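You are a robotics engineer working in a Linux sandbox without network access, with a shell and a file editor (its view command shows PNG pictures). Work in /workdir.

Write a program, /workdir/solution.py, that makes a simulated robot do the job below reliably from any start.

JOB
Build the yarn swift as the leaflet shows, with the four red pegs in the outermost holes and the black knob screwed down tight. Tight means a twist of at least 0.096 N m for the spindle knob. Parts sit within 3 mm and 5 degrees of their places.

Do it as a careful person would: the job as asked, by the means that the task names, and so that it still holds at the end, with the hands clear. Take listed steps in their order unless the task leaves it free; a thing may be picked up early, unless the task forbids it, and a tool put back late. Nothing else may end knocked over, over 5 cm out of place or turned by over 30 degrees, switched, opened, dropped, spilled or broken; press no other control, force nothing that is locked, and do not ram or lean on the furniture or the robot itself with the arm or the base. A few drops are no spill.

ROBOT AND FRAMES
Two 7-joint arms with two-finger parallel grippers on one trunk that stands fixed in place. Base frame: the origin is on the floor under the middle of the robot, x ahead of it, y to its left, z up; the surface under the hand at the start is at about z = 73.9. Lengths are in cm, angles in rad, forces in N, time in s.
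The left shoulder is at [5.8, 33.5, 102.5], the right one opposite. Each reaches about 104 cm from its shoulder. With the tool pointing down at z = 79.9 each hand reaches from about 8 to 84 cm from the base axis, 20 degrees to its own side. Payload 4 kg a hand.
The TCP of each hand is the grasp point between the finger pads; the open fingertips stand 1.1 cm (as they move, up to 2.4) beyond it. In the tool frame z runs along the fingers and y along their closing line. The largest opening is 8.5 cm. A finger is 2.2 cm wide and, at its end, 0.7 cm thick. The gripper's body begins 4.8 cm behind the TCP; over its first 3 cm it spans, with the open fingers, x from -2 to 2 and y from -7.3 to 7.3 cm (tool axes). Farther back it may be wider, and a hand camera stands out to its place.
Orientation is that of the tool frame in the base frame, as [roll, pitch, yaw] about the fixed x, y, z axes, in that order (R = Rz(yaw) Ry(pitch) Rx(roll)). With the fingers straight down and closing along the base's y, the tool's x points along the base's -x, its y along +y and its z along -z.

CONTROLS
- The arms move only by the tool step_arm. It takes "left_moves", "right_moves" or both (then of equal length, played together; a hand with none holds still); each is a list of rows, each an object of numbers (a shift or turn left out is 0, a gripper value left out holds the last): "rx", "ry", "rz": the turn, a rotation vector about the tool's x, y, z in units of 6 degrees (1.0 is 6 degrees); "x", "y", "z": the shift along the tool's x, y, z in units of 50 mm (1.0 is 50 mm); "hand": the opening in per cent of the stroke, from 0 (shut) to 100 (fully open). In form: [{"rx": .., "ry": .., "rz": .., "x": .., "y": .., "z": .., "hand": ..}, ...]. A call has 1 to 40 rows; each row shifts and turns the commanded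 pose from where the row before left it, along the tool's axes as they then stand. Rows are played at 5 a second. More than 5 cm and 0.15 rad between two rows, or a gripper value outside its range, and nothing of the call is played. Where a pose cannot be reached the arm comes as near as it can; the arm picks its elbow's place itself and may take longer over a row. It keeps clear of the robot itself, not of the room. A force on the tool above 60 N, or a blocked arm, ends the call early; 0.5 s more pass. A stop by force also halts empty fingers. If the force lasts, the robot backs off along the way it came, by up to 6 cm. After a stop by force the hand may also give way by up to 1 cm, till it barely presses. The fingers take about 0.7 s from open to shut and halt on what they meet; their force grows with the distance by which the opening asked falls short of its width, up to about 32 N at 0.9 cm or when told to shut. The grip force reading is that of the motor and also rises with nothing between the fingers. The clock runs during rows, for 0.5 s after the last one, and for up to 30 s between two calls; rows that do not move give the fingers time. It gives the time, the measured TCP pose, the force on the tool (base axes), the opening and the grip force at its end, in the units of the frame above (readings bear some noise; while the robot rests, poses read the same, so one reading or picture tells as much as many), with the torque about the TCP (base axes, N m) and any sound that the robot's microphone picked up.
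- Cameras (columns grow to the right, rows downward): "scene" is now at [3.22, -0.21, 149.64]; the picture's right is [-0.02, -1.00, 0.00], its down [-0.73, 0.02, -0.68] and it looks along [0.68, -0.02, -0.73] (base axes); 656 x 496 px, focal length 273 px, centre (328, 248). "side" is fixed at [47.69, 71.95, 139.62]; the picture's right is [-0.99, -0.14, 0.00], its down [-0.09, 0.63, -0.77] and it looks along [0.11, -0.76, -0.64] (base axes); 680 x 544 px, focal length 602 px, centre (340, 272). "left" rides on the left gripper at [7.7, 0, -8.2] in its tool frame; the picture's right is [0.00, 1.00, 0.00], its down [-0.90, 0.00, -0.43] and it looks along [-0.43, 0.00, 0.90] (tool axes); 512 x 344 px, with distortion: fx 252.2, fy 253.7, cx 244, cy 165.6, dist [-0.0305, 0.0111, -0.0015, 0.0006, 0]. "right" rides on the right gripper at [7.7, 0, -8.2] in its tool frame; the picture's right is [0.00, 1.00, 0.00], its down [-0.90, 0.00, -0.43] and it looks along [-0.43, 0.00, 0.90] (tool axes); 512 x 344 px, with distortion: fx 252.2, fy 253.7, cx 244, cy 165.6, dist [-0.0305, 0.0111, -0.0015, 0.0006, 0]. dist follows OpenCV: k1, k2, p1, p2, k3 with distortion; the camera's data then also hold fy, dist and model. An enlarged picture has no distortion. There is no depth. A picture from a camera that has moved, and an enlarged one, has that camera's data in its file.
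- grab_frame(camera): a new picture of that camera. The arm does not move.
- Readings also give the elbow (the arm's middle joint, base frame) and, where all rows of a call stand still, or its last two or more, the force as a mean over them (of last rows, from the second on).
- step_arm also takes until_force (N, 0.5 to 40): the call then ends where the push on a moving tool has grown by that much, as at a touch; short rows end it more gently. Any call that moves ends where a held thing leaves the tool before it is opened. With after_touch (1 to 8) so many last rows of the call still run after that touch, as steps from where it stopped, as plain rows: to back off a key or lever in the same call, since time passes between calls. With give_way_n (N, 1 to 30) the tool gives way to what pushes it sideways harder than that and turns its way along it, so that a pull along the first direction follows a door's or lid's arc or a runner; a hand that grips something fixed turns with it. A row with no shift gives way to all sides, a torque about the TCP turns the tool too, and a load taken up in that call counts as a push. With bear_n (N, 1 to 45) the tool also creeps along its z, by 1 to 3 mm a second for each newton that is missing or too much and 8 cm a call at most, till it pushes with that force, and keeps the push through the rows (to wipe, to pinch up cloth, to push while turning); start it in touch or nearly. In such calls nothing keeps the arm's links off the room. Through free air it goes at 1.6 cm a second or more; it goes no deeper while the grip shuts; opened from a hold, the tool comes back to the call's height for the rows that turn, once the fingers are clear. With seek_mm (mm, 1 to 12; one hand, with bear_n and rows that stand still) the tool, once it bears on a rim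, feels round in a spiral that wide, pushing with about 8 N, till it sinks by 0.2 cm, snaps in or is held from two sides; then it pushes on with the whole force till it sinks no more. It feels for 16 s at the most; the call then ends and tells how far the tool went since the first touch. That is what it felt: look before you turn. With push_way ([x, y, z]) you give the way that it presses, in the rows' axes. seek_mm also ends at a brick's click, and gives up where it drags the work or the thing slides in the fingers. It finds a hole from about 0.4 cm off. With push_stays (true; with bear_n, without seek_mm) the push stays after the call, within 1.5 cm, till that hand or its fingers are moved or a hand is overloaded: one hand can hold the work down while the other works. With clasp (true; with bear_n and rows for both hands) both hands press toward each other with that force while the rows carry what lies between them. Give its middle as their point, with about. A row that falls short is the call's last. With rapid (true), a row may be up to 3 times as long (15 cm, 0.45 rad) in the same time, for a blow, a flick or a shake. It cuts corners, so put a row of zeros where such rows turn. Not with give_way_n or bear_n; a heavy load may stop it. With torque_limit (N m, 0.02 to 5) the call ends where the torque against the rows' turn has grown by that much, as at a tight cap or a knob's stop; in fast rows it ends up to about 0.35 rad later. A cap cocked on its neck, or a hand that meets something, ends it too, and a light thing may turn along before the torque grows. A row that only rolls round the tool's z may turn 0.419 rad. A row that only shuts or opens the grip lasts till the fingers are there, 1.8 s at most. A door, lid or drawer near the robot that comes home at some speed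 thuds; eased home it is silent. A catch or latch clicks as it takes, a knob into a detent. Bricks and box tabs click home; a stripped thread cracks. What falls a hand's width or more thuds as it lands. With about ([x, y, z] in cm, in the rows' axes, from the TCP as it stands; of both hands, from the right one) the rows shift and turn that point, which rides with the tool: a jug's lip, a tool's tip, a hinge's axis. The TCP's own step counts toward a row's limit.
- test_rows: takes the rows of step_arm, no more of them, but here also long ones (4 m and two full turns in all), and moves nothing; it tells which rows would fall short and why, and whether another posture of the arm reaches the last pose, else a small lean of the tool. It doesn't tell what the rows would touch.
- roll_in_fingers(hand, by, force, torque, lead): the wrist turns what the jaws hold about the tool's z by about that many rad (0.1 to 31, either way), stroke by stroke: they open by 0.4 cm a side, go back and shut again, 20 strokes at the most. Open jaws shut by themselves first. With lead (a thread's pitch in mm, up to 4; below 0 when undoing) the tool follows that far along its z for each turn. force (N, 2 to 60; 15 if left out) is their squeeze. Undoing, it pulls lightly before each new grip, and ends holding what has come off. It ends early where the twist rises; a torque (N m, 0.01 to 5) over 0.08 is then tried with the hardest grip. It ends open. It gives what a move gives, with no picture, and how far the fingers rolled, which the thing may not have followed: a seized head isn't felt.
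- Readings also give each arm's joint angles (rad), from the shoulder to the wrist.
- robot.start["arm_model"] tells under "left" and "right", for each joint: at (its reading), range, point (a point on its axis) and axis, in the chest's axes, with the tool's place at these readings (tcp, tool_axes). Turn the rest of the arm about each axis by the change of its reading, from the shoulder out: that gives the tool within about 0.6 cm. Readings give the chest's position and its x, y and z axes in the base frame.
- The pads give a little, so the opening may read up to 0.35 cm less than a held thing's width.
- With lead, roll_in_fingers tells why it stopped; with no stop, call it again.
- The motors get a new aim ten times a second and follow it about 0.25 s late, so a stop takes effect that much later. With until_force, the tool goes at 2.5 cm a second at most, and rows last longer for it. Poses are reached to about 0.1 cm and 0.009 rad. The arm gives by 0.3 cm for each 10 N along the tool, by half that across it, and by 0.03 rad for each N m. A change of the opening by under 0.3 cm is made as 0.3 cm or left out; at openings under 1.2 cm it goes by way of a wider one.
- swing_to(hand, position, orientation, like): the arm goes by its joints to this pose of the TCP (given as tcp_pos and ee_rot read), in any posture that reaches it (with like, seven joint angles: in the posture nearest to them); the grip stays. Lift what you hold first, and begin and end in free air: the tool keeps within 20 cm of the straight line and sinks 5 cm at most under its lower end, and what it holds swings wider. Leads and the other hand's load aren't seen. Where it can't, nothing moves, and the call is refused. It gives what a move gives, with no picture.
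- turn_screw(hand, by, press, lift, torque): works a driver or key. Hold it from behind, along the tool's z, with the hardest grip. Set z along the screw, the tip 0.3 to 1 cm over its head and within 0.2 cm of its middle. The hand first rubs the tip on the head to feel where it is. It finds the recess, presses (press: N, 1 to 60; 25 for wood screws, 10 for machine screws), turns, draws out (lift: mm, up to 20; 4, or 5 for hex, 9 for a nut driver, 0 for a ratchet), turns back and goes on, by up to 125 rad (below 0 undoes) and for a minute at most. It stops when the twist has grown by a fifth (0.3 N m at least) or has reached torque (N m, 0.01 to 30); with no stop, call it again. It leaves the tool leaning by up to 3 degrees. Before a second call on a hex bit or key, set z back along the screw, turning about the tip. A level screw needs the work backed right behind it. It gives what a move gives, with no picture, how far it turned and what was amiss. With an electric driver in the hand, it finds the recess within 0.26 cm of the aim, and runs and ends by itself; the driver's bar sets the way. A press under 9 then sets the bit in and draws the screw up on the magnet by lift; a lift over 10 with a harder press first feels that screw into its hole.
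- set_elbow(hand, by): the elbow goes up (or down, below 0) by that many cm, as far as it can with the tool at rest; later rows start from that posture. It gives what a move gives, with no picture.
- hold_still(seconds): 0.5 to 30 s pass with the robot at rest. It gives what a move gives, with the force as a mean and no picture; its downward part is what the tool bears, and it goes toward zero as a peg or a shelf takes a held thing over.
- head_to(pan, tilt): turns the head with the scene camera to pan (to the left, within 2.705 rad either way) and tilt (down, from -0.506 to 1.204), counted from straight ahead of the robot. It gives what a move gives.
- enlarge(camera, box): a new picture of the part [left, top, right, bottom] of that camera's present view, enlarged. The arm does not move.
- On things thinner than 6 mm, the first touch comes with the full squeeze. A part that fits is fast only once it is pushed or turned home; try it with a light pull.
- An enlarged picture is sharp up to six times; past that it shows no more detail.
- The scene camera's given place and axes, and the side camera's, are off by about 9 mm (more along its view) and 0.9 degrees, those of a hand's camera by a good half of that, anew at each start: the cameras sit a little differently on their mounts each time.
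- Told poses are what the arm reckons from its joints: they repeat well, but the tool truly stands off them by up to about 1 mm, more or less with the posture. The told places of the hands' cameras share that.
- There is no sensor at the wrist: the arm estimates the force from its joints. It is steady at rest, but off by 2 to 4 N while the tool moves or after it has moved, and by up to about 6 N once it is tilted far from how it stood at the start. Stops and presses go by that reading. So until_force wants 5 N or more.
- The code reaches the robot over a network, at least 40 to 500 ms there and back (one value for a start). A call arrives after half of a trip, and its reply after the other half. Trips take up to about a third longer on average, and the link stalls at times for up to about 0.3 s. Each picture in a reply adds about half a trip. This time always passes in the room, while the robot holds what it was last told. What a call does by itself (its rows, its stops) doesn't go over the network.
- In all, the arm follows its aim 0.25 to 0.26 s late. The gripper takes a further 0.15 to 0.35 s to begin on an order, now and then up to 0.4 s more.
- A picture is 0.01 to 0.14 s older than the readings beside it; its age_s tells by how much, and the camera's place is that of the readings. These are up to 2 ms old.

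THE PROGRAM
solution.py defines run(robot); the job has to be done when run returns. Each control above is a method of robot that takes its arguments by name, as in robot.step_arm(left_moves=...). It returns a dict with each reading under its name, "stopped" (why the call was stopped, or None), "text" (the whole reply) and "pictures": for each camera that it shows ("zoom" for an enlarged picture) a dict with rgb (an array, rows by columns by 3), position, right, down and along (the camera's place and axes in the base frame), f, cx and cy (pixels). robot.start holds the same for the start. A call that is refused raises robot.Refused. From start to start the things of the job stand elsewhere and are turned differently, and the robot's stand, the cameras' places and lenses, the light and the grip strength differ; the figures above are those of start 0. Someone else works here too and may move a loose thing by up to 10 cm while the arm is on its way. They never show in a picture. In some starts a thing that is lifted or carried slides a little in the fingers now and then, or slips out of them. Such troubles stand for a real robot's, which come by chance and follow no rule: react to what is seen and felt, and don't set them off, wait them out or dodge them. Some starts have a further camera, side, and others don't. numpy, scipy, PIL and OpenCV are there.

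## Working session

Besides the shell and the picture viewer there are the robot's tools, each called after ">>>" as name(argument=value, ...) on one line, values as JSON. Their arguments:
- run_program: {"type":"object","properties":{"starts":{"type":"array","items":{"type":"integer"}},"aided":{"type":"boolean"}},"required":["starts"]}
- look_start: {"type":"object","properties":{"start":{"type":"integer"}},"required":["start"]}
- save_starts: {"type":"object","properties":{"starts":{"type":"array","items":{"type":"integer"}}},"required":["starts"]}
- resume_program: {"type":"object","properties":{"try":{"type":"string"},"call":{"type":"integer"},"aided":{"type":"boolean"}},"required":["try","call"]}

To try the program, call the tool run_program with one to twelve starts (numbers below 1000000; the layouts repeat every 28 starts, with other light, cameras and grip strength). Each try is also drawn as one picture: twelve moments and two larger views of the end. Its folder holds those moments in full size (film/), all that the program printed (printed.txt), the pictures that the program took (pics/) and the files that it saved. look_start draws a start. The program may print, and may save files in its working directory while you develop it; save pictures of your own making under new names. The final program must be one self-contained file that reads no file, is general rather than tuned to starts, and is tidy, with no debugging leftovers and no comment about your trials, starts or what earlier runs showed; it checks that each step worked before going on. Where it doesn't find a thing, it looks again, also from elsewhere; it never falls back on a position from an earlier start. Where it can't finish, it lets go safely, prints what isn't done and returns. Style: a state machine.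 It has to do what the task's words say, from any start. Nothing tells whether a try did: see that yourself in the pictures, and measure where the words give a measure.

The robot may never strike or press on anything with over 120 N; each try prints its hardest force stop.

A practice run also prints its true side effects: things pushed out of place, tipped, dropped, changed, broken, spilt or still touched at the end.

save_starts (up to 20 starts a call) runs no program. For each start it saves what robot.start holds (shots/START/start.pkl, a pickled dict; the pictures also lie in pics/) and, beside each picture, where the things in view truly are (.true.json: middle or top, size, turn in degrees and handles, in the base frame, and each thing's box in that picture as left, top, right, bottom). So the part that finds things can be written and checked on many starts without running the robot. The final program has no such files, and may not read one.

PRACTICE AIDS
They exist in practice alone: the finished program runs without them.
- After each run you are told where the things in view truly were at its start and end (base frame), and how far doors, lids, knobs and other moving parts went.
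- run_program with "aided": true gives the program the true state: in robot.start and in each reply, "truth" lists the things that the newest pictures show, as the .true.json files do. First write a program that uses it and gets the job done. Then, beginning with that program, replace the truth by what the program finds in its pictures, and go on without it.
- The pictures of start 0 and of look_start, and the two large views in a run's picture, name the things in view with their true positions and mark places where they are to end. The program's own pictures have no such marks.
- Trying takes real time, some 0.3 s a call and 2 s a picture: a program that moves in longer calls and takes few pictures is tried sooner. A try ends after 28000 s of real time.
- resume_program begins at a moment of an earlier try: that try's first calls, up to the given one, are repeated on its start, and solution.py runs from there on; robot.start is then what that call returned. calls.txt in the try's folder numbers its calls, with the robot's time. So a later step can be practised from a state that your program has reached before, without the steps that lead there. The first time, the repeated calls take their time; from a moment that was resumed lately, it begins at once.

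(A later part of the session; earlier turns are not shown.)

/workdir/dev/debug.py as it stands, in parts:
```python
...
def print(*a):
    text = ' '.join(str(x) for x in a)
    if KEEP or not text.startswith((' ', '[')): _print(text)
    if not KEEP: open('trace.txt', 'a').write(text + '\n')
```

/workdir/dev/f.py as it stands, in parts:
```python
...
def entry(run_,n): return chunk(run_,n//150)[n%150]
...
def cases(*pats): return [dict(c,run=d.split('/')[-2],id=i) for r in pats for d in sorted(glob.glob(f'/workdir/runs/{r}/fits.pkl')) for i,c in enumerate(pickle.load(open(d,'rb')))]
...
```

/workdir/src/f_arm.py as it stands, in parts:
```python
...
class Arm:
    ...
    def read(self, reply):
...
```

```bash
cd /workdir && cat src/c_fit.py src/i_route.py; ls runs/035_*37* runs/035_*37*/pics | head -30; cat dev/c3.py; cat dev/lg.py
```

```text
# ---------------------------------------------------------------- pictures and outline fitting

class View:
    """A picture without distortion, with its camera and what stands in its way."""

    def __init__(self, picture, camera):
        axes = np.c_[picture["right"], picture["down"], picture["along"]]
        self.told = pose(picture["position"], Rotation.from_matrix(axes).as_matrix())
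        self.focal, self.centre = picture["f"], np.array([picture["cx"], picture["cy"]])
        self.rgb = np.sqrt(cv2.GaussianBlur(picture["rgb"].astype(np.float32) ** 2, (0, 0), 0.8))
        self.size = np.array(self.rgb.shape[1::-1])
        self.camera, self.hidden_by = camera, camera.hidden_by

    @property
    def frame(self):
        return self.told @ self.camera.error

    @property
    def eye(self):
        return self.frame[:3, 3]

    def depth(self, points):
        return (points - self.eye) @ self.frame[:3, 2]

    def project(self, points, frame=None):
        frame = self.frame if frame is None else frame
        seen = (points - frame[:3, 3]) @ frame[:3, :3]
        return seen[..., :2] / np.maximum(seen[..., 2:], 0.5) * self.focal + self.centre

    def on_plane(self, pixels, height):
        flat = (np.asarray(pixels, float) - self.centre) / self.focal
        rays = flat @ self.frame[:3, :2].T + self.frame[:3, 2]
        return self.eye + rays * (height - self.eye[2]) / np.minimum(rays[..., 2:], -1e-3)

    def sample(self, pixels, image=None):
        return cv2.remap(self.rgb if image is None else image, pixels.astype(np.float32), None,
                         cv2.INTER_LINEAR, borderMode=cv2.BORDER_REPLICATE)

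    def shows(self, points, hidden_by=()):
        pixels = self.project(points)
        shown = (self.depth(points) > 3) & np.all((pixels > 3) & (pixels < self.size - 4), axis=1)
        for thing in (*self.hidden_by, *hidden_by):
            if shown.any():
                shown[shown] = ~thing.hides(self.eye, points[shown])
        return shown


class Camera:
    """A camera of the robot; `error` is how it truly sits against its told pose."""

    def __init__(self, robot, name):
        self.robot, self.name = robot, name
        self.error, self.hidden_by = np.eye(4), []
        self.lens = View(robot.start["pictures"][name], self)
        self.told = self.lens.told

    def look(self, points=None):
        """A new view: the whole, or enlarged to show these points."""
        size = self.lens.size
        corner, span = np.zeros(2), size
        if points is not None:
            pixels = np.clip(self.lens.project(points, self.told @ self.error), 0, size)
            span = size * np.clip(1.25 * max(np.ptp(pixels, axis=0) / size) + 0.04, 1 / 6, 1)
            corner = np.clip((pixels.min(0) + pixels.max(0) - span) / 2, 0, size - span)
        box = [int(edge) for edge in (*corner, *(corner + span))]
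        view = View(self.robot.enlarge(camera=self.name, box=box)["pictures"]["zoom"], self)
        self.told = view.told
        return view


class Edges:
    """The visible outline of a part in one view, and where the picture has edges near it."""
    CONTRAST = 1.5  # grey levels a pixel

    def __init__(self, part, view, hidden_by):
        points, tangents = part.outline(view)
        shown = view.shows(part.world(points), hidden_by)
        self.view, self.points = view, points[shown]
        self.world = part.world(self.points)
        self.pixels = view.project(self.world)
        along = view.project(part.world(self.points + 0.01 * tangents[shown])) - self.pixels
        self.normals = along[:, ::-1] * (1, -1) / np.maximum(length(along), 1e-9)[:, None]
        self.grain = view.depth(self.world) / view.focal  # cm a pixel
        self.noise = np.maximum(0.5, (0.04 if part.kind == "knob" else 0.02) / self.grain)

    def support(self, motions, trials, coarseness):
        """How well each trial, a mix of the outline's motions, lays it on edges of the right direction."""
        shrink = float(min(1, np.median(self.grain) / coarseness))
        image = cv2.resize(self.view.rgb, None, fx=shrink, fy=shrink, interpolation=cv2.INTER_AREA)
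        du, dv = np.gradient(image, axis=1), np.gradient(image, axis=0)
        uu, uv, vv = (du * du).sum(2), (du * dv).sum(2), (dv * dv).sum(2)
        whole = uu + vv + 4 * self.CONTRAST ** 2
        shares = [(c * c * uu + 2 * c * s * uv + s * s * vv) / whole for c, s, _ in ring(1, 0, 24)[:12]]
        maps = np.array([cv2.GaussianBlur(np.pad(share ** 4, 1), (0, 0), 0.8) for share in shares])
        bins = np.rint(np.arctan2(*self.normals.T[::-1]) * 12 / np.pi).astype(int) % 12
        total, stride = np.zeros(len(trials)), len(bins) // 100 + 1
        for index in range(0, len(bins), stride):
            pixels = self.view.project(self.world[index] + trials @ motions[:, index])
            u, v = np.clip((pixels + 0.5) * shrink + 1, 0, np.array(image.shape[1::-1]) + 1).astype(int).T
            total += maps[bins[index], v, u]
        return total * stride

    def match(self, reach):
        """Finds, across the outline, the likeliest edge within `reach` cm."""
        width = np.maximum(reach / self.grain, 3 * self.noise + 0.5)
        steps = np.arange(-int(width.max()) - 2, int(width.max()) + 3)
        spots = self.pixels[:, None] + steps[:, None] * self.normals[:, None]
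        sideways = self.normals[:, None, ::-1] * (1.5, -1.5)
        left, right = self.view.sample(spots + sideways), self.view.sample(spots - sideways)
        light = (left ** 2 + right ** 2 + self.view.sample(spots) ** 2) / 3  # a lens blurs light, not grey levels
        across = length(np.gradient(light, axis=1)) / np.sqrt(4 * light.mean((1, 2)) + 1)[:, None]
        peak = (across[:, 1:-1] > across[:, :-2]) & (across[:, 1:-1] >= across[:, 2:])
        peak &= (across > np.maximum(self.CONTRAST, length(left - right) / 2))[:, 1:-1]
        merit = peak * np.sqrt(across[:, 1:-1]) * np.maximum(0, 1.2 - (steps[1:-1] / width[:, None]) ** 2)
        rows, best = np.arange(len(merit)), merit.argmax(1) + 1
        before, top, after = (across[rows, best + k] for k in (-1, 0, 1))
        offset = steps[best] + 0.5 * (after - before) / np.maximum(2 * top - before - after, 1e-6)
        self.found = merit.max(1) > 0
        self.targets = self.pixels + np.where(self.found, offset, 0)[:, None] * self.normals
        return self

    def errors(self, part):
        miss = self.view.project(part.world(self.points)) - self.targets
        return (miss * self.normals).sum(1) / self.noise


def likely_changes(outlines, moved, spread, count):
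    """Searches a grid over all that `spread` allows for the few best changes of pose."""
    motions = [np.array([moved(step).world(edges.points) - edges.world for step in np.diag(spread) * 1e-3]) * 1e3
               for edges in outlines]
    across = np.hstack([((edges.view.project(edges.world + motion * 1e-3) - edges.pixels) * edges.normals).sum(2)
                        * edges.grain * 1e3 for edges, motion in zip(outlines, motions)])
    sizes, ways = np.linalg.eigh(across @ across.T / across.shape[1])
    sizes = np.sqrt(np.maximum(sizes, 1e-12))
    coarseness = max(0.04, 0.7 * np.median(outlines[0].grain))
    while np.prod(2 * (2.5 * sizes // coarseness) + 1) > 30000:
        coarseness *= 1.15
    grid = np.stack(np.meshgrid(*[np.arange(-n, n + 1) for n in 2.5 * sizes // coarseness]), -1).reshape(-1, 6)
    grid = grid[length(grid * coarseness / sizes) < 2.7]
    trials = (grid * coarseness / sizes) @ ways.T
    score = sum(edges.support(motion, trials, coarseness * 1.2) for edges, motion in zip(outlines, motions))
    best = []
    while len(best) < count and score.max() > 0:
        best.append(trials[score.argmax()] * spread)
        score[length(grid - grid[score.argmax()]) < 2.5] = 0
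    return best


def fit(part, views, shift, tilt=(0, 0, 0), axes=np.eye(3), about=None, hidden_by=(), tries=3):
    """The part, moved so that its outline lies on the views' edges; the share that does is its quality.

    `shift` and `tilt` tell how far it may be off along and about `axes`, which stand at `about`.
    """
    about = part.middle if about is None else about
    spread = np.r_[shift, tilt]

    def moved(change):
        return part.moved(axes @ change[:3], turn(axes @ change[3:]), about)

    def outlines(change):
        every = [Edges(moved(change), view, hidden_by) for view in views]
        return [edges for edges in every if len(edges.points) >= 12]

    def refined(change):
        for width in (0.2, 0.14, 0.1, 0.06, 0.06):
            matches = [edges.match(width) for edges in outlines(change)]
            if not matches:
                return 0.0, change
            found, ease = np.concatenate([edges.found for edges in matches]), width / 0.06

            def errors(trial):
                there = moved(trial)
                return np.concatenate([edges.errors(there) for edges in matches]) / ease, found * 0.2 * ease ** 2

            change = solve(errors, spread, change, rounds=2)
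        return np.mean(found / (1 + (errors(change)[0] / 2) ** 4)), change

    def merit(outcome):
        return outcome[0] - 0.01 * np.sum((outcome[1] / np.maximum(spread, 1e-9)) ** 2)

    first = outlines(np.zeros(6))
    starts = [np.zeros(6)] + (likely_changes(first, moved, spread, tries) if first and tries else [])
    quality, change = max(map(refined, starts), key=merit)
    result = moved(change)
    result.quality = float(quality)
    return result


# ---------------------------------------------------------------- getting a part to its seat

class Push(NamedTuple):
    """A stroke of the shut fingertips against a part, with the scene as it is at each point of their path."""
    name: str
    path: list
    scenes: list

    def stroke(self, arms):
        """The best arm and stances for it, or None."""
        hand, found = gripper_skin(0), []
        obstacles = [self.scenes[0].obstacles()] + [scene.obstacles(self.name) for scene in self.scenes[1:]]
        for arm, quarter, lean in itertools.product(arms, range(4), WIDE_LEANS[::3]):
            inward = arm.inward(self.path[0])
            heading = nearest(bearing(self.path[-1] - self.path[0]) + quarter * np.pi / 2, inward)
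            to_tcp = UP * PAD * abs(np.sin(lean)) - tool_axes(heading, lean)[:, 2] * fingertip(0)
            stances = [Stance(point + to_tcp, heading, lean) for point in self.path]
            if all(map(arm.reaches, stances)):
                room = min(things.room(carried(stance.tool, hand)) for things, stance in zip(obstacles, stances))
                found += [(2 * lean ** 2 + 0.1 * abs(heading - inward) - min(room, 1), arm, stances)] * bool(room > 0)
        return next(((arm, stances) for _, arm, stances in cheapest(found)[:3]
                     if arm.can_pass(stances[0], stances[-1])), None)


def cross_turns(scene):
    """Pushes against the pale arm that turn the cross without its meeting anything."""
    hub = scene.part("pale").place
    in_the_way = Obstacles(scene.tray, [part for part in scene.things("foot", *scene.seated)
                                        if part.shape[:, 2].max() > hub[2] - 0.3])
    cross = np.vstack([scene.part(name).shape for name in ("pale", "dark") if name in scene.seated]) - hub
    for sense, side, size in itertools.product((-1, 1), (0, np.pi), range(15, 121, 15)):
        angles = sense * np.arange(-10, size + 1, 5) * DEG
        if all(in_the_way.room(hub + cross @ turn(-UP * angle)) > 0.7 for angle in angles[3:]):
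            beside_arm = scene.cross_heading + side + angles - sense * 17 * DEG
            yield Push("pale", [hub + 0.4 * UP + 10 * level(heading) for heading in beside_arm],
                       [scene.after(angle * (angle * sense > 0)) for angle in angles])


def shoves(scene, name):
    """Pushes that slide a small part away from whatever it lies against."""
    part, others = scene.loose[name], scene.obstacles(name, *scene.seated)
    for heading, aside in itertools.product(bearing(part.axis) + np.arange(12) * 30 * DEG, (0, -0.9, 0.9)):
        way, stretches = level(heading), np.arange(-1.0, 6)
        behind = part.middle + way * (((part.shape - part.middle) @ way).min() - 1.2) + np.cross(UP, way) * aside
        path = behind + np.outer(stretches, way)
        path[:, 2] = max(part.shape[:, 2].min(), scene.tray.floor(path[:, None] + ring(1.5, 0, 8)).max()) + 0.25
        parts = [part.moved(way * max(stretch, 0)) for stretch in stretches]
        gaps = [(moved.shape[:, 2] - others.ground(moved.shape)).min() for moved in parts]
        if min(gaps) > min(gaps[0], 0) - 0.1 and gaps[-1] > -0.2:
            yield Push(name, list(path), [scene.after(**{name: moved}) for moved in parts])


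class Route:
    """The ways in which a loose part can get to a goal: at once, by a stopover on the mat, or after a push."""

    def __init__(self, arms, scene, name, goal=None):
        self.arms, self.scene, self.name = arms, scene, name
        self.part, self.goal, self.obstacles = scene.loose[name], goal or scene.goal(name), scene.obstacles(name)
        self.cross = Obstacles(scene.tray, [scene.part(name) for name in ("pale", "dark") if name in scene.seated])

    def transfers(self, part, goal):
        if (self.cross.ground(part.shape, 0.8) > part.shape[:, 2].max() + 0.5).any():
            return []
        found = (Planner(self.obstacles, part, slide).transfers(self.arms, goal)
                 for slide in (0, *SLIDES.get(part.kind, ()) * (part is self.part)))
        return next(filter(None, found), [])

    def cost(self):
        return min((way[0] for way in self.transfers(self.part, self.goal)), default=100 + self.crowding())

    def crowding(self):
        return np.sum(np.maximum(0, 8 - self.obstacles.beside(self.part.middle[None])) ** 2)

    def way(self, part=None, goal=None, skip=0):
        """The best arm and grasp for one carry, leaving `skip` of them till last, or None."""
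        transfers = self.transfers(part or self.part, goal or self.goal)
        for _, arm, grasp, placing in (transfers[skip:] + transfers[:skip])[:8]:
            if arm.can_pass(grasp.shifted(UP * 7), grasp, placing.shifted(UP * 6), placing):
                return arm, grasp
        return None

    def stopover(self, tries=400):
        """A place and attitude on the mat by way of which two carries do it, or None."""
        spots = (spot for spot in self.scene.spots(self.name, (self.part.place + self.goal.place) / 2)
                 if -0.3 < spot.axis[2] < self.part.axis[2] + 1.3)
        return next((spot for spot in itertools.islice(spots, tries if self.way(goal=self.part) else 0)
                     if self.transfers(spot, self.goal) and self.way(goal=spot) and self.way(part=spot)), None)

    def push(self, attempt):
        """A push that opens a way, or failing that a different one each attempt, with its arm and stances."""
        lying_peg = self.part.kind == "peg" and self.part.axis[2] < 0.9
        pushes = [*(cross_turns(self.scene) if "pale" in self.scene.seated else ()),
                  *(shoves(self.scene, self.name) if self.part.kind in ("collar", "knob") or lying_peg else ())]
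        routes = [Route(self.arms, push.scenes[-1], self.name) for push in pushes]
        ranked = cheapest((route.crowding() + 0.3 * len(push.path) + 30 * (push.name == self.name), push, route)
                          for push, route in zip(pushes, routes))
        possible = []
        for _, push, route in ranked:
            stroke = push.stroke(self.arms)
            if stroke and (route.way() or len(possible) < 8 and route.stopover(40)):
                return push, *stroke
            possible += [(push, *stroke)] if stroke else []
        if not possible:
            raise Setback(f"there is no way to bring the {self.name} to its seat")
        possible = [entry for entry in possible if entry[0].name == self.name] or possible
        return possible[attempt % len(possible)]
runs/035_start37:
calls.txt
film
film.png
fits.pkl
log00.pkl
pics
printed.txt
solution.py
states.pkl
trace.txt

runs/035_start37/pics:
000_left.json
000_left.png
000_right.json
000_right.png
000_scene.json
000_scene.png
000_side.json
000_side.png
010_zoom.json
010_zoom.png
014_zoom.json
014_zoom.png
018_zoom.json
018_zoom.png
022_zoom.json
022_zoom.png
026_zoom.json
import sys; A3=sys.argv[1:]; __name__='x'
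exec(open('/workdir/dev/c2.py').read())
run_,n,name=A3[0],int(A3[1]),A3[2]
S=states(run_); i=[k for k,s in enumerate(S) if s[0]==n and s[1]=='survey'][0]; s=S[i]
B=state(s); B.head.error=unplain(s[2])['head']; R=B.head.robot=Replay(run_,n,S[i+1][0]+1); whole=B.head.look(); T=R.truth
S0=state([x for x in S if x[1]=='choose'][0]).scene; S0.note_block(); B.scene.block=S0.block
B.scene.forget(name); kind=kind_of(name); long,wide,_=PATCHES[kind]; out=[]
for patch in patches(kind,whole,B.scene.tray,B.scene.things(),3):
    ends = patch[0] + np.outer((-1, 1), level(patch[1])) * (long - wide) / 2
    view = B.head.look(np.vstack([around(end, wide / 2 + 1.5) for end in ends])); print('patch',patch,R.score)
    for p in candidates(kind,patch,view,B.scene): print(f'  q{p.quality:.2f}',te(p,T)); out.append((p.quality,p,view))
out.sort(key=lambda x:-x[0])
mont([draw(v,[p],B.scene.things()) for q,p,v in out[:2]],2,W=640,labels=[f'{q:.2f}' for q,_,_ in out[:2]])
import pickle,cv2,numpy as np
from PIL import Image, ImageDraw
np.set_printoptions(precision=3, suppress=True, linewidth=200)
def log(run):
    L=pickle.load(open(f'/workdir/runs/{run}/log.pkl','rb'))
    for e in L: e['pic']['rgb']=cv2.imdecode(e['pic']['png'],1)
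    return L
def mont(ims,cols,out='/workdir/dev/m.png',W=512,labels=None):
    H=W*344//512
    M=Image.new('RGB',(cols*W,((len(ims)+cols-1)//cols)*H))
    for i,a in enumerate(ims):
        im=Image.fromarray(a); s=min(W/im.width,H/im.height)
        if s!=1: im=im.resize((int(im.width*s),int(im.height*s)),Image.LANCZOS)
        if labels: ImageDraw.Draw(im).text((3,3),labels[i],fill=(255,255,0))
        M.paste(im,((i%cols)*W,(i//cols)*H))
    M.save(out)
```

```bash
cd /workdir && head -30 runs/035_start37/trace.txt; cat dev/f.py; cat dev/debug.py; cat dev/c2.py; cat src/d_calib.py
```

```text
[0] t=0 CALIBRATE foot left
calibrate: the pale arm is not in sight
[8] t=17.6 RECOVER foot left
[9] t=21.8 CALIBRATE foot left
calibrate: the pale arm is not in sight
[11] t=23.1 RECOVER foot left
[12] t=27.3 CALIBRATE foot left
calibrate: the pale arm is not in sight
[14] t=28.6 RECOVER foot left
[15] t=32.8 CALIBRATE foot left
calibrate: the pale arm is not in sight
[17] t=34.0 RECOVER foot left
[18] t=38.2 CALIBRATE foot left
calibrate: the pale arm is not in sight
[20] t=39.4 RECOVER foot left
[21] t=43.8 CALIBRATE foot left
calibrate: the pale arm is not in sight
[23] t=45.0 RECOVER foot left
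[24] t=49.3 CALIBRATE foot left
calibrate: the pale arm is not in sight
Not done: seating the collar, seating the pale, seating the dark, seating the knob, seating the peg 1, seating the peg 2, seating the peg 3, seating the peg 4, tightening the knob
"""f.py RUN ids...: draws the recorded fits (a trailing r: refit with the present source). exec me for cases()/redo()."""
exec(open('/workdir/dev/h.py').read()); np.set_printoptions(precision=2)
import functools
@functools.lru_cache(3)
def chunk(run_,k): return pickle.load(open(f'/workdir/runs/{run_}/log{k:02d}.pkl','rb'))
def entry(run_,n): return chunk(run_,n//150)[n%150]
def thing(p): return Fingers(*p[1:]) if p[0]=='fingers' else Block(*p) if p[0]=='block' else new_part('collar',pose(),1) if p[0]=='stand' else new_part(*p)
def cases(*pats): return [dict(c,run=d.split('/')[-2],id=i) for r in pats for d in sorted(glob.glob(f'/workdir/runs/{r}/fits.pkl')) for i,c in enumerate(pickle.load(open(d,'rb')))]
def unpack(c):
    vs=[]
    for n,told,name,err,fing in c['views']:
        pic=entry(c['run'],n)[2]['pictures']['zoom']
        vs.append(View({**pic,'rgb':cv2.imdecode(pic['png'],1)},types.SimpleNamespace(name=name,error=err,hidden_by=[thing(a) for a in fing]))); vs[-1].told=told
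    return thing(c['part']),vs,[thing(h) for h in c['hid']]
def redo(c,**k):
    p,vs,hid=unpack(c); a=dict(shift=c['shift'],tilt=c['tilt'],axes=c['axes'],about=c['about'],hidden_by=hid,tries=c['tries']); a.update(k)
    return fit(p,vs,**a)
def show(cs,again=False,cols=3,W=640,last=False,**k):
    ims=[];lb=[]
    for c in cs:
        p,vs,hid=unpack(c); r=redo(c,**k) if again else thing(c['res'])
        for v in vs[-1:] if last else vs: ims.append(draw(v,[r],hid,k=2 if W>700 else 1)); lb.append(f"{c['run']} #{c['id']} [{c['n']}] {c['who']} {r.kind} q{r.quality or c['q']:.2f}")
    mont(ims,min(cols,len(ims)),W=W,labels=lb)
if sys.argv[0].endswith('/f.py'):
    C=cases(sys.argv[1]); show([C[int(x)] for x in sys.argv[2:] if x.isdigit()],'r' in sys.argv,last='l' in sys.argv)


# ================================================================ DEV ONLY
import pickle, time, sys
np.set_printoptions(precision=2, suppress=True, linewidth=200)
class Rec:
    def __init__(s, robot):
        s.r, s.start, s.Refused, s.log, s.truth, s.t = robot, robot.start, robot.Refused, [], robot.start.get('truth', []), 0
        s.keep('start', {}, robot.start)
    def keep(s, name, kw, reply):
        q = dict(reply)
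        q['pictures'] = {} if KEEP or name not in ('start', 'enlarge') else {k: {**{a: b for a, b in p.items() if a != 'rgb'}, 'png': cv2.imencode('.png', p['rgb'])[1]} for k, p in reply.get('pictures', {}).items()}
        s.log.append((name, kw, q))
    def __getattr__(s, name):
        def call(**kw):
            try: reply = getattr(s.r, name)(**kw)
            except s.Refused as x:
                s.log.append((name, kw, {'refused': str(x), 'text': ''})); raise
            s.keep(name, kw, reply); s.t = reply.get('time_s', s.t)
            if reply.get('pictures'): s.truth = reply.get('truth', [])
            n = len(s.log) - 1
            if name == 'test_rows':
                if 'every row' not in reply['text']: print(f'   [{n}] test_rows:', reply['text'][:130].replace('\n', ' / '))
            elif reply.get('stopped') or 'heard' in reply.get('text', '') or name in ('roll_in_fingers', 'swing_to'):
                side = 'left' if 'left_moves' in kw or kw.get('hand') == 'left' else 'right'
                print(f'   [{n}] {name} t={s.t}', (reply.get('stopped') or '')[:90], [l for l in reply['text'].split('\n') if l.startswith(('heard', 'fingers rolled'))], reply.get(side + '_tcp_pos'), reply.get(side + '_wrist_force'), reply.get(side + '_width'))
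            return reply
        return call
REC = None
FITS = []
LASTQ = []
_fit = fit
_vi, _fi = View.__init__, Fingers.__init__
def _v(s, p, c): _vi(s, p, c); s.n = len(REC.log) - 1
def _f(s, t, o): _fi(s, t, o); s.args = (t, float(o))
View.__init__, Fingers.__init__ = _v, _f
def fit(part, views, shift, tilt=(0, 0, 0), axes=np.eye(3), about=None, hidden_by=(), tries=3):
    args = (shift, tilt, axes, about, hidden_by, tries)
    r = _fit(part, views, *args)
    who = sys._getframe(1).f_code.co_name
    k = 1
    while who in ('settle', '<genexpr>', 'likeliest', 'settle_bar'): k += 1; who = sys._getframe(k).f_code.co_name
    ts = [t for t in REC.truth if part.kind in t['name']]
    out, e = '', 0
    if ts:
        t = min(ts, key=lambda t: length(r.middle - t['centre'])); e = length(r.middle - t["centre"])
        out = f'err {r.middle - t["centre"]} tilt {np.degrees(np.arccos(min(1, r.axis[2]))):.1f}/{t["tilt"]}'
        if isinstance(r, Bar): out += f' dyaw {np.degrees(nearest(r.heading - t["yaw"] * DEG, 0, np.pi)):.1f}'
    P = lambda p: (p.kind, p.pose.copy(), p.scale) if isinstance(p, Part) else ('fingers', *p.args)
    FITS.append(dict(n=len(REC.log) - 1, who=who, part=P(part), res=P(r), q=r.quality, shift=shift, tilt=tilt, axes=axes, about=about, hid=[P(h) for h in hidden_by], tries=tries, truth=REC.truth,
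                     views=[(v.n, v.told.copy(), v.camera.name, v.camera.error.copy(), [P(h) for h in v.hidden_by]) for v in views]))
    LASTQ.append(r.quality)
    quiet = (who in ('candidates', 'fit_whole_bar') and r.quality < (0.85 if isinstance(r, Bar) and who == 'candidates' else 0.55)) or (who in ('confirm', 'follow', 'calibrate_arm', 'fit_whole_bar') and r.quality > 0.75 and (e < 0.6 or who != 'confirm'))
    if not quiet:
        print(f'   [{len(REC.log) - 1}] #{len(FITS) - 1} {who} {views[0].camera.name[0]} {part.kind} q{r.quality:.2f} moved {r.middle - part.middle} {out}')
    return r
KEEP = False
STATES = []
def traced(cls, name):
    f = getattr(cls, name)
    def g(self, *a):
        if name.upper() in State.__members__:
            print(f'[{len(REC.log) - 1}] t={REC.t} {name.upper()} {self.name} {self.arm.side}' + (f' spot {self.spot.place} axis {self.spot.axis}' if self.spot else ''))
            if self.calibrated and name not in ('insert', 'seat') and not KEEP:
                STATES.append((len(REC.log) - 1, name, plain(dict(scene=self.scene, name=self.name, spot=self.spot, arm=self.arms.index(self.arm), head=self.head.error, arms=[(a.camera.error, a.load, a.mount) for a in self.arms]))))
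        r = f(self, *a)
        if name == 'best_grasp': print(f'   grasp {r[0].side} {r[1].place} h{np.degrees(r[1].heading - r[0].inward(r[1].place)):.0f} l{np.degrees(r[1].lean):.0f}')
        if name == 'best_placing': print(f'   placing {r.place} h{np.degrees(r.heading - self.arm.inward(r.place)):.0f} l{np.degrees(r.lean):.0f}')
        if name == 'post_watcher': d = r.mouth - r.camera.told[:3, 3]; print(f'   watcher {length(d):.0f} cm, {np.degrees(nearest(bearing(d) - self.arm.stance.heading - np.pi / 2, 0, np.pi)):.0f} deg')
        if name == 'follow':
            h = self.arm.stance.heading
            print(f'   [{len(REC.log) - 1}] #{len(FITS) - 1} way {(self.aside + UP * self.entered) @ turn(UP * h)} tcpz {self.arm.tool[2, 3]:.2f} pressed {self.pressed:.2f} tip {np.degrees(self.arm.held.axis @ turn(UP * h))[:2].round(1)} q{np.array(LASTQ[-1 - isinstance(self.base, Bar):])}')
        if name == 'calibrate_arm': print(f'   => q{r.quality:.2f} scale {r.scale:.3f} err {a[0].camera.error[:3, 3]} {np.degrees(turn_vector(a[0].camera.error[:3, :3]))}', [(round(t['size'][0] / 42, 3), r.middle - t['centre']) for t in REC.truth if r.kind in t['name']])
        if name == 'height_of': print(f'   => height over seat {r:.2f}')
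        return r
    setattr(cls, name, g)
def plain(x):
    if isinstance(x, Part): return ('#part', x.kind, x.pose.tolist(), float(x.scale))
    if isinstance(x, (Scene, Tray)): return ('#obj', type(x).__name__, plain(x.__dict__))
    if isinstance(x, np.ndarray): return ('#arr', x.tolist())
    if isinstance(x, np.generic): return x.item()
    if isinstance(x, dict): return {k: plain(v) for k, v in x.items()}
    return [plain(v) for v in x] if isinstance(x, (list, tuple)) else x
def unplain(x):
    if isinstance(x, tuple):
        if x[0] == '#part': return (Block if x[1] == 'block' else new_part)(x[1], np.array(x[2]), x[3]) if x[1] != 'stand' else None
        if x[0] == '#arr': return np.array(x[1])
        o = object.__new__(globals()[x[1]])
        if x[1] == 'Scene': o.__init__(None)
        o.__dict__.update(unplain(x[2])); return o
    if isinstance(x, dict): return {k: unplain(v) for k, v in x.items()}
    return [unplain(v) for v in x] if isinstance(x, list) else x
for _n in [s.name.lower() for s in State if s.name != 'END'] + ['best_grasp', 'best_placing', 'post_watcher', 'calibrate_arm']: traced(Builder, _n)
traced(Watcher, 'follow'); traced(Watcher, 'height_of')
RESUME = None
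def run(robot):
    global REC, B
    if RESUME:
        robot.start.setdefault('pictures', {}).update({k: {**p, 'rgb': np.zeros(p['shape'], np.uint8)} for k, p in RESUME[2].items()})
    REC = Rec(robot)
    try:
        B = Builder(REC)
        if RESUME:
            d = unplain(RESUME[1]); B.scene, B.name, B.spot, B.arm, B.head.error, B.calibrated = d['scene'], d['name'], d['spot'], B.arms[d['arm']], d['head'], True
            for a, (a.camera.error, a.load, a.mount) in zip(B.arms, d['arms']): a.read(robot.start)
            B.head.look()
            B.calibrate = lambda: State[RESUME[0].upper()]
        if 'prelude' in globals(): prelude(B)
        B.run()
    except Exception:
        import traceback; print(traceback.format_exc())
    finally:
        if not KEEP:
            pickle.dump(STATES, open('states.pkl', 'wb')); pickle.dump(FITS, open('fits.pkl', 'wb'))
            for i in range(0, len(REC.log), 150): pickle.dump(REC.log[i:i + 150], open(f'log{i // 150:02d}.pkl', 'wb'))
_print = print
def print(*a):
    text = ' '.join(str(x) for x in a)
    if KEEP or not text.startswith((' ', '[')): _print(text)
    if not KEEP: open('trace.txt', 'a').write(text + '\n')
"""c2.py RUN [calls]: replays the head's part of recorded surveys with the present source"""
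import sys; A=sys.argv[1:]; sys.argv=['x']
exec(open('/workdir/dev/st.py').read())
import functools
@functools.lru_cache(3)
def chunk(run_,k): return pickle.load(open(f'/workdir/runs/{run_}/log{k:02d}.pkl','rb'))
def entry(run_,n): return chunk(run_,n//150)[n%150]
class Replay:
    def __init__(s,run_,a,b):
        s.E=[]
        for n in range(a,b):
            try: e=entry(run_,n)
            except Exception: break
            if e[0]=='enlarge' and e[1]['camera']=='scene': s.E.append(e)
    def enlarge(s,camera,box):
        def score(e):
            b=e[1]['box']; i=max(0,min(b[2],box[2])-max(b[0],box[0]))*max(0,min(b[3],box[3])-max(b[1],box[1])); a=(box[2]-box[0])*(box[3]-box[1]); c=(b[2]-b[0])*(b[3]-b[1])
            return (i/a)**3*i/c
        e=max(s.E,key=score); s.score=score(e); s.truth=e[2].get('truth',[])
        p=e[2]['pictures']['zoom']; return {'pictures':{'zoom':{**p,'rgb':cv2.imdecode(p['png'],1)}}}
def te(r,truth):
    ts=[t for t in truth if r.kind in t['name']]
    if not ts: return None
    t=min(ts,key=lambda t:length(r.middle-t['centre'])); return r.middle-t['centre'],t['tilt'],round(np.degrees(np.arccos(min(1,r.axis[2]))),1)
if __name__=='__main__':
  ims=[];lb=[]
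  for run_ in [a for a in A if 'start' in a]:
    S=states(run_); want=[int(a) for a in A if a.isdigit()]
    for s,nx in zip(S,S[1:]+[(S[-1][0]+60,)]):
        if s[1]!='survey' or want and s[0] not in want: continue
        B=state(s); d=unplain(s[2]); B.head.error=d['head']; R=B.head.robot=Replay(run_,s[0],nx[0]+1)
        if not R.E: continue
        whole=B.head.look(); T=R.truth
        try: t=Tray(whole,B.scene.tray.centre[2]); out=f'tray {length(t.centre-B.scene.tray.centre):.2f} {(t.heading-B.scene.tray.heading)*40:.2f}'
        except Setback as x: out=str(x)
        first=[x for x in S if x[1]=='choose'][0]; S0=state(first).scene; S0.note_block(); B.scene.block=S0.block
        if 'tray' not in A:
          if out.startswith('tray'): B.scene.note_tray(t)
          if 'pale' in B.scene.seated and 'foot' in B.scene.loose:
            try: B.find_cross(whole); out+=f" cross {te(B.scene.part('pale'),T)}"
            except Setback as x: out+=' cross: '+str(x)
          for name in B.scene.missing():
            t0=time.time(); B.look_for([name],B.head,whole); p=B.scene.loose.get(name)
            out+=f'\n    {name}: '+(f'q{p.quality:.2f} {te(p,T)}' if p else 'NONE')+f' {time.time()-t0:.1f}s pic{R.score:.2f}'
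            if p and 'v' in A: ims.append(draw(B.head.look(p.shape),[p],B.scene.things(name))); lb.append(f'{run_} {s[0]} {name}')
        print(run_,s[0],out,flush=True)
  if ims: mont(ims,min(3,len(ims)),W=640,labels=lb)


# ---------------------------------------------------------------- calibration

def calibrate_hand(camera, seen, bar):
    """Sets the camera's error so that the edges seen in its views agree on the bar.

    Returns the bar with its true scale; its quality is the worst view's agreement.
    """
    found = np.concatenate([edges.found for edges in seen])

    def adjusted(change):
        camera.error = pose(change[:3], turn(change[3:6]))
        there = bar.moved(change[6:9], turn(UP * change[9]), bar.place)
        there.scale = bar.scale * (1 + change[10])
        return there

    change = np.zeros(11)
    for ease in (60, 20, 6, 2):
        def errors(trial):
            there = adjusted(trial)
            return np.concatenate([edges.errors(there) for edges in seen]) / ease, found * 0.04 * ease ** 2

        change = solve(errors, [0.4, 0.4, 0.8] + [0.5 * DEG] * 3 + [2, 2, 2, 3 * DEG, 0.04], change)
    result = adjusted(change)
    result.quality = float(min(np.mean(abs(edges.errors(result)[edges.found]) < 4) for edges in seen))
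    return result


def calibrate_head(view, sightings, bars):
    """Sets the camera's error so that the bars, as it saw them, come to lie where the hands measured them."""
    pixels = view.project(np.vstack([sighting.world(Bar.holes) for sighting in sightings]))
    holes = np.vstack([bar.world(Bar.holes * np.sign(np.cos(bar.heading - sighting.heading) * np.r_[1, 0, 0] + UP))
                       for bar, sighting in zip(bars, sightings)])

    def errors(change):
        frame = view.told @ pose(change[:3], turn(change[3:]))
        miss = (view.project(holes, frame) - pixels) * view.depth(holes)[:, None] / view.focal
        return miss.ravel() / ease, ease ** 2 * 30

    change = None
    for ease in (3, 0.3):
        change = solve(errors, [0.6, 0.6, 1.2] + [0.6 * DEG] * 3, change)
    view.camera.error = pose(change[:3], turn(change[3:]))
```

```bash
cd /workdir && cat dev/h.py; cat dev/st.py; python3 - <<'E'
import sys; sys.argv=['x']
exec(open('/workdir/dev/f.py').read())
C=cases('035_start37')
for c in C[:12]: print(c['id'],c['n'],c['who'],c['part'][0],c['part'][1][:3,3],c['res'][1][:3,3],round(c['q'],2))
for n in range(0,12):
    e=entry('035_start37',n); print(n,e[0],{k:v for k,v in e[1].items() if 'moves' not in k},[ (t['name'],t['centre']) for t in e[2].get('truth',[]) if 'pale' in t['name']])
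E
```

```text
import sys,glob,os,pickle,time,json; sys.path.insert(0,'/workdir/dev')
from lg import *
src=''.join(open(f).read() for f in sorted(glob.glob('/workdir/src/[a-y]_*.py')))
open('/workdir/dev/_all.py','w').write(src)
exec(compile(src,'/workdir/dev/_all.py','exec'))
def tr(e,k): return [t for t in e['truth'] if k in t['name']]
def tscale(L):
    return [t for e in L for t in e['truth'] if 'arm' in t['name']][0]['size'][0]/42
def tpart(t,k,s):
    c=np.array(t['centre']); c[2]-=t['size'][2]/2
    return new_part(k,pose(c,turn(UP*t['yaw']*DEG)),s)
def draw(view,parts,hidden_by=(),g=0.8,k=1):
    im=(255*(np.clip(view.rgb,0,255)/255)**g).astype(np.uint8)
    if k!=1: im=cv2.resize(im,None,fx=k,fy=k)
    for p in parts:
        E=Edges(p,view,hidden_by)
        if not len(E.points): continue
        E.match(0.06); ok=E.found&(abs(E.errors(p))<2)
        for (u,v),o in zip((E.pixels+.5)*k-.5,ok): cv2.circle(im,(int(round(u*16)),int(round(v*16))),12,(0,255,0) if o else (255,0,255),-1,cv2.LINE_AA,4)
    return im
RUNS=sorted([r.split('/')[-1] for r in glob.glob('/workdir/runs/01[02]_*')], key=lambda s:int(s.split('start')[1]))
def shot_truth(s):
    T={}
    for f in glob.glob(f'/workdir/shots/{s}/pics/*.true.json'):
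        for t in json.load(open(f))['things']: T[t['name'],tuple(t['centre'])]=t
    return dict(truth=list(T.values()))
import types
def fit_case(c):
    vs=[]
    for pic,name,err,fing in c['views']:
        vs.append(View({**pic,'rgb':cv2.imdecode(pic['png'],1)},types.SimpleNamespace(name=name,error=err,hidden_by=[Fingers(*a) for a in fing])))
    return new_part(*c['part']),vs,[new_part(*h) for h in c['hid']]
def terr(r,c):
    ts=[t for t in c['truth'] if r.kind in t['name']]
    return min((r.middle-t['centre'] for t in ts),key=length) if ts else np.full(3,np.nan)
def cases(*runs): return [dict(c,run=r,id=i) for r in runs for i,c in enumerate(pickle.load(open(f'/workdir/dev/fits_{r}.pkl','rb')))]
"""exec me: state(run, call) -> Builder with the recorded state and a robot that can do nothing"""
exec(open('/workdir/dev/h.py').read()); np.set_printoptions(precision=2,suppress=True,linewidth=200)
_d=open('/workdir/dev/debug.py').read(); exec(_d[_d.index('def unplain'):_d.index('for _n in')])
class Dummy:
    Refused=KeyError
    start=pickle.load(open('/workdir/shots/0/start.pkl','rb'))
    def test_rows(s,**k): return {'text':'every row is in reach'}
def builder():
    B=Builder(Dummy()); B.calibrated=True
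    for a in B.arms: a.stance=a.rest; a.camera.told=a.rest.tool@a.mount
    return B
def states(run_): return pickle.load(open(f'/workdir/runs/{run_}/states.pkl','rb'))
def state(s):
    B=builder(); d=unplain(s[2]); B.scene,B.name,B.spot,B.arm=d['scene'],d['name'],d['spot'],B.arms[d['arm']]
    return B
0 start {} [('pale swift arm', [55.2, 32.4, 74.5])]
1 step_arm {} [('pale swift arm', [55.2, 32.4, 74.5])]
2 test_rows {} [('pale swift arm', [55.2, 32.4, 74.5])]
3 step_arm {} [('pale swift arm', [55.2, 32.4, 74.5])]
4 step_arm {} [('pale swift arm', [55.2, 32.4, 74.5])]
5 test_rows {} [('pale swift arm', [55.2, 32.4, 74.5])]
6 step_arm {} [('pale swift arm', [55.2, 32.4, 74.5])]
7 head_to {'pan': 0.0, 'tilt': 0.85} [('pale swift arm', [55.2, 32.4, 74.5])]
8 enlarge {'camera': 'scene', 'box': [0, 0, 656, 496]} [('pale swift arm', [55.2, 32.4, 74.5])]
9 hold_still {'seconds': 1.5} [('pale swift arm', [55.2, 32.4, 74.5])]
10 head_to {'pan': 0.0, 'tilt': 0.85} [('pale swift arm', [55.2, 32.4, 74.5])]
11 enlarge {'camera': 'scene', 'box': [0, 0, 656, 496]} [('pale swift arm', [55.2, 32.4, 74.5])]
```

View /workdir/runs/035_start37/pics/010_zoom.png

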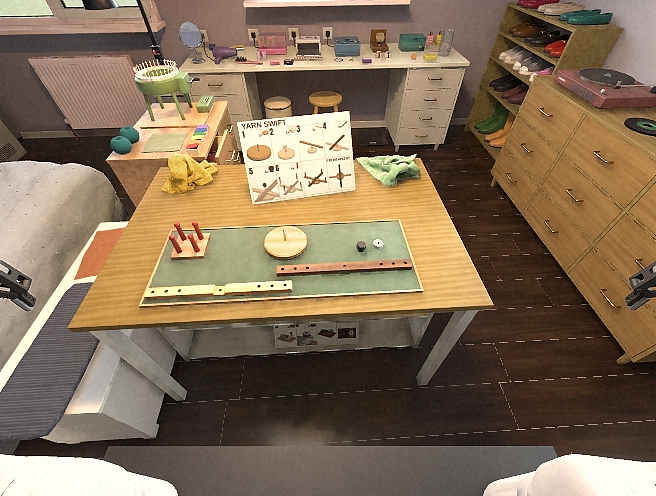

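>>> save_starts(starts=[56,57,58,59,60,61,62,63,64,65,66,67,68,69,70,71,72,73,74,75])

```text
shots/56: start.pkl, pics/000_scene.true.json, pics/000_right.true.json, pics/000_left.true.json, pics/000_side.true.json
shots/57: start.pkl, pics/000_scene.true.json, pics/000_right.true.json, pics/000_left.true.json, pics/000_side.true.json
shots/58: start.pkl, pics/000_scene.true.json, pics/000_right.true.json, pics/000_left.true.json, pics/000_side.true.json
shots/59: start.pkl, pics/000_scene.true.json, pics/000_right.true.json, pics/000_left.true.json, pics/000_side.true.json
shots/60: start.pkl, pics/000_scene.true.json, pics/000_right.true.json, pics/000_left.true.json, pics/000_side.true.json
shots/61: start.pkl, pics/000_scene.true.json, pics/000_right.true.json, pics/000_left.true.json, pics/000_side.true.json
shots/62: start.pkl, pics/000_scene.true.json, pics/000_right.true.json, pics/000_left.true.json, pics/000_side.true.json
shots/63: start.pkl, pics/000_scene.true.json, pics/000_right.true.json, pics/000_left.true.json, pics/000_side.true.json
shots/64: start.pkl, pics/000_scene.true.json, pics/000_right.true.json, pics/000_left.true.json, pics/000_side.true.json
shots/65: start.pkl, pics/000_scene.true.json, pics/000_right.true.json, pics/000_left.true.json, pics/000_side.true.json
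shots/66: start.pkl, pics/000_scene.true.json, pics/000_right.true.json, pics/000_left.true.json, pics/000_side.true.json
shots/67: start.pkl, pics/000_scene.true.json, pics/000_right.true.json, pics/000_left.true.json, pics/000_side.true.json
shots/68: start.pkl, pics/000_scene.true.json, pics/000_right.true.json, pics/000_left.true.json, pics/000_side.true.json
shots/69: start.pkl, pics/000_scene.true.json, pics/000_right.true.json, pics/000_left.true.json, pics/000_side.true.json
shots/70: start.pkl, pics/000_scene.true.json, pics/000_right.true.json, pics/000_left.true.json, pics/000_side.true.json
shots/71: start.pkl, pics/000_scene.true.json, pics/000_right.true.json, pics/000_left.true.json, pics/000_side.true.json
shots/72: start.pkl, pics/000_scene.true.json, pics/000_right.true.json, pics/000_left.true.json, pics/000_side.true.json
shots/73: start.pkl, pics/000_scene.true.json, pics/000_right.true.json, pics/000_left.true.json, pics/000_side.true.json
shots/74: start.pkl, pics/000_scene.true.json, pics/000_right.true.json, pics/000_left.true.json, pics/000_side.true.json
shots/75: start.pkl, pics/000_scene.true.json, pics/000_right.true.json, pics/000_left.true.json, pics/000_side.true.json
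```

>>> save_starts(starts=[84,85,86,87,88,89,90,91,92,93,94,95,96,97,98,99,100,101,102,103])

```text
shots/84: start.pkl, pics/000_scene.true.json, pics/000_right.true.json, pics/000_left.true.json, pics/000_side.true.json
shots/85: start.pkl, pics/000_scene.true.json, pics/000_right.true.json, pics/000_left.true.json, pics/000_side.true.json
shots/86: start.pkl, pics/000_scene.true.json, pics/000_right.true.json, pics/000_left.true.json, pics/000_side.true.json
shots/87: start.pkl, pics/000_scene.true.json, pics/000_right.true.json, pics/000_left.true.json, pics/000_side.true.json
shots/88: start.pkl, pics/000_scene.true.json, pics/000_right.true.json, pics/000_left.true.json, pics/000_side.true.json
shots/89: start.pkl, pics/000_scene.true.json, pics/000_right.true.json, pics/000_left.true.json, pics/000_side.true.json
shots/90: start.pkl, pics/000_scene.true.json, pics/000_right.true.json, pics/000_left.true.json, pics/000_side.true.json
shots/91: start.pkl, pics/000_scene.true.json, pics/000_right.true.json, pics/000_left.true.json, pics/000_side.true.json
shots/92: start.pkl, pics/000_scene.true.json, pics/000_right.true.json, pics/000_left.true.json, pics/000_side.true.json
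shots/93: start.pkl, pics/000_scene.true.json, pics/000_right.true.json, pics/000_left.true.json, pics/000_side.true.json
shots/94: start.pkl, pics/000_scene.true.json, pics/000_right.true.json, pics/000_left.true.json, pics/000_side.true.json
shots/95: start.pkl, pics/000_scene.true.json, pics/000_right.true.json, pics/000_left.true.json, pics/000_side.true.json
shots/96: start.pkl, pics/000_scene.true.json, pics/000_right.true.json, pics/000_left.true.json, pics/000_side.true.json
shots/97: start.pkl, pics/000_scene.true.json, pics/000_right.true.json, pics/000_left.true.json, pics/000_side.true.json
shots/98: start.pkl, pics/000_scene.true.json, pics/000_right.true.json, pics/000_left.true.json, pics/000_side.true.json
shots/99: start.pkl, pics/000_scene.true.json, pics/000_right.true.json, pics/000_left.true.json, pics/000_side.true.json
shots/100: start.pkl, pics/000_scene.true.json, pics/000_right.true.json, pics/000_left.true.json, pics/000_side.true.json
shots/101: start.pkl, pics/000_scene.true.json, pics/000_right.true.json, pics/000_left.true.json, pics/000_side.true.json
shots/102: start.pkl, pics/000_scene.true.json, pics/000_right.true.json, pics/000_left.true.json, pics/000_side.true.json
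shots/103: start.pkl, pics/000_scene.true.json, pics/000_right.true.json, pics/000_left.true.json, pics/000_side.true.json
```

>>> save_starts(starts=[112,113,114,115,116,117,118,119,120,121,122,123,124,125,126,127,128,129,130,131])

```text
shots/112: start.pkl, pics/000_scene.true.json, pics/000_right.true.json, pics/000_left.true.json, pics/000_side.true.json
shots/113: start.pkl, pics/000_scene.true.json, pics/000_right.true.json, pics/000_left.true.json, pics/000_side.true.json
shots/114: start.pkl, pics/000_scene.true.json, pics/000_right.true.json, pics/000_left.true.json, pics/000_side.true.json
shots/115: start.pkl, pics/000_scene.true.json, pics/000_right.true.json, pics/000_left.true.json, pics/000_side.true.json
shots/116: start.pkl, pics/000_scene.true.json, pics/000_right.true.json, pics/000_left.true.json, pics/000_side.true.json
shots/117: start.pkl, pics/000_scene.true.json, pics/000_right.true.json, pics/000_left.true.json, pics/000_side.true.json
shots/118: start.pkl, pics/000_scene.true.json, pics/000_right.true.json, pics/000_left.true.json, pics/000_side.true.json
shots/119: start.pkl, pics/000_scene.true.json, pics/000_right.true.json, pics/000_left.true.json, pics/000_side.true.json
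shots/120: start.pkl, pics/000_scene.true.json, pics/000_right.true.json, pics/000_left.true.json, pics/000_side.true.json
shots/121: start.pkl, pics/000_scene.true.json, pics/000_right.true.json, pics/000_left.true.json, pics/000_side.true.json
shots/122: start.pkl, pics/000_scene.true.json, pics/000_right.true.json, pics/000_left.true.json, pics/000_side.true.json
shots/123: start.pkl, pics/000_scene.true.json, pics/000_right.true.json, pics/000_left.true.json, pics/000_side.true.json
shots/124: start.pkl, pics/000_scene.true.json, pics/000_right.true.json, pics/000_left.true.json, pics/000_side.true.json
shots/125: start.pkl, pics/000_scene.true.json, pics/000_right.true.json, pics/000_left.true.json, pics/000_side.true.json
shots/126: start.pkl, pics/000_scene.true.json, pics/000_right.true.json, pics/000_left.true.json, pics/000_side.true.json
shots/127: start.pkl, pics/000_scene.true.json, pics/000_right.true.json, pics/000_left.true.json, pics/000_side.true.json
shots/128: start.pkl, pics/000_scene.true.json, pics/000_right.true.json, pics/000_left.true.json, pics/000_side.true.json
shots/129: start.pkl, pics/000_scene.true.json, pics/000_right.true.json, pics/000_left.true.json, pics/000_side.true.json
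shots/130: start.pkl, pics/000_scene.true.json, pics/000_right.true.json, pics/000_left.true.json, pics/000_side.true.json
shots/131: start.pkl, pics/000_scene.true.json, pics/000_right.true.json, pics/000_left.true.json, pics/000_side.true.json
```

>>> save_starts(starts=[140,141,142,143,144,145,146,147,148,149,150,151,152,153,154,155,156,157,158,159])

```text
shots/140: start.pkl, pics/000_scene.true.json, pics/000_right.true.json, pics/000_left.true.json, pics/000_side.true.json
shots/141: start.pkl, pics/000_scene.true.json, pics/000_right.true.json, pics/000_left.true.json, pics/000_side.true.json
shots/142: start.pkl, pics/000_scene.true.json, pics/000_right.true.json, pics/000_left.true.json, pics/000_side.true.json
shots/143: start.pkl, pics/000_scene.true.json, pics/000_right.true.json, pics/000_left.true.json, pics/000_side.true.json
shots/144: start.pkl, pics/000_scene.true.json, pics/000_right.true.json, pics/000_left.true.json, pics/000_side.true.json
shots/145: start.pkl, pics/000_scene.true.json, pics/000_right.true.json, pics/000_left.true.json, pics/000_side.true.json
shots/146: start.pkl, pics/000_scene.true.json, pics/000_right.true.json, pics/000_left.true.json, pics/000_side.true.json
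shots/147: start.pkl, pics/000_scene.true.json, pics/000_right.true.json, pics/000_left.true.json, pics/000_side.true.json
shots/148: start.pkl, pics/000_scene.true.json, pics/000_right.true.json, pics/000_left.true.json, pics/000_side.true.json
shots/149: start.pkl, pics/000_scene.true.json, pics/000_right.true.json, pics/000_left.true.json, pics/000_side.true.json
shots/150: start.pkl, pics/000_scene.true.json, pics/000_right.true.json, pics/000_left.true.json, pics/000_side.true.json
shots/151: start.pkl, pics/000_scene.true.json, pics/000_right.true.json, pics/000_left.true.json, pics/000_side.true.json
shots/152: start.pkl, pics/000_scene.true.json, pics/000_right.true.json, pics/000_left.true.json, pics/000_side.true.json
shots/153: start.pkl, pics/000_scene.true.json, pics/000_right.true.json, pics/000_left.true.json, pics/000_side.true.json
shots/154: start.pkl, pics/000_scene.true.json, pics/000_right.true.json, pics/000_left.true.json, pics/000_side.true.json
shots/155: start.pkl, pics/000_scene.true.json, pics/000_right.true.json, pics/000_left.true.json, pics/000_side.true.json
shots/156: start.pkl, pics/000_scene.true.json, pics/000_right.true.json, pics/000_left.true.json, pics/000_side.true.json
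shots/157: start.pkl, pics/000_scene.true.json, pics/000_right.true.json, pics/000_left.true.json, pics/000_side.true.json
shots/158: start.pkl, pics/000_scene.true.json, pics/000_right.true.json, pics/000_left.true.json, pics/000_side.true.json
shots/159: start.pkl, pics/000_scene.true.json, pics/000_right.true.json, pics/000_left.true.json, pics/000_side.true.json
```

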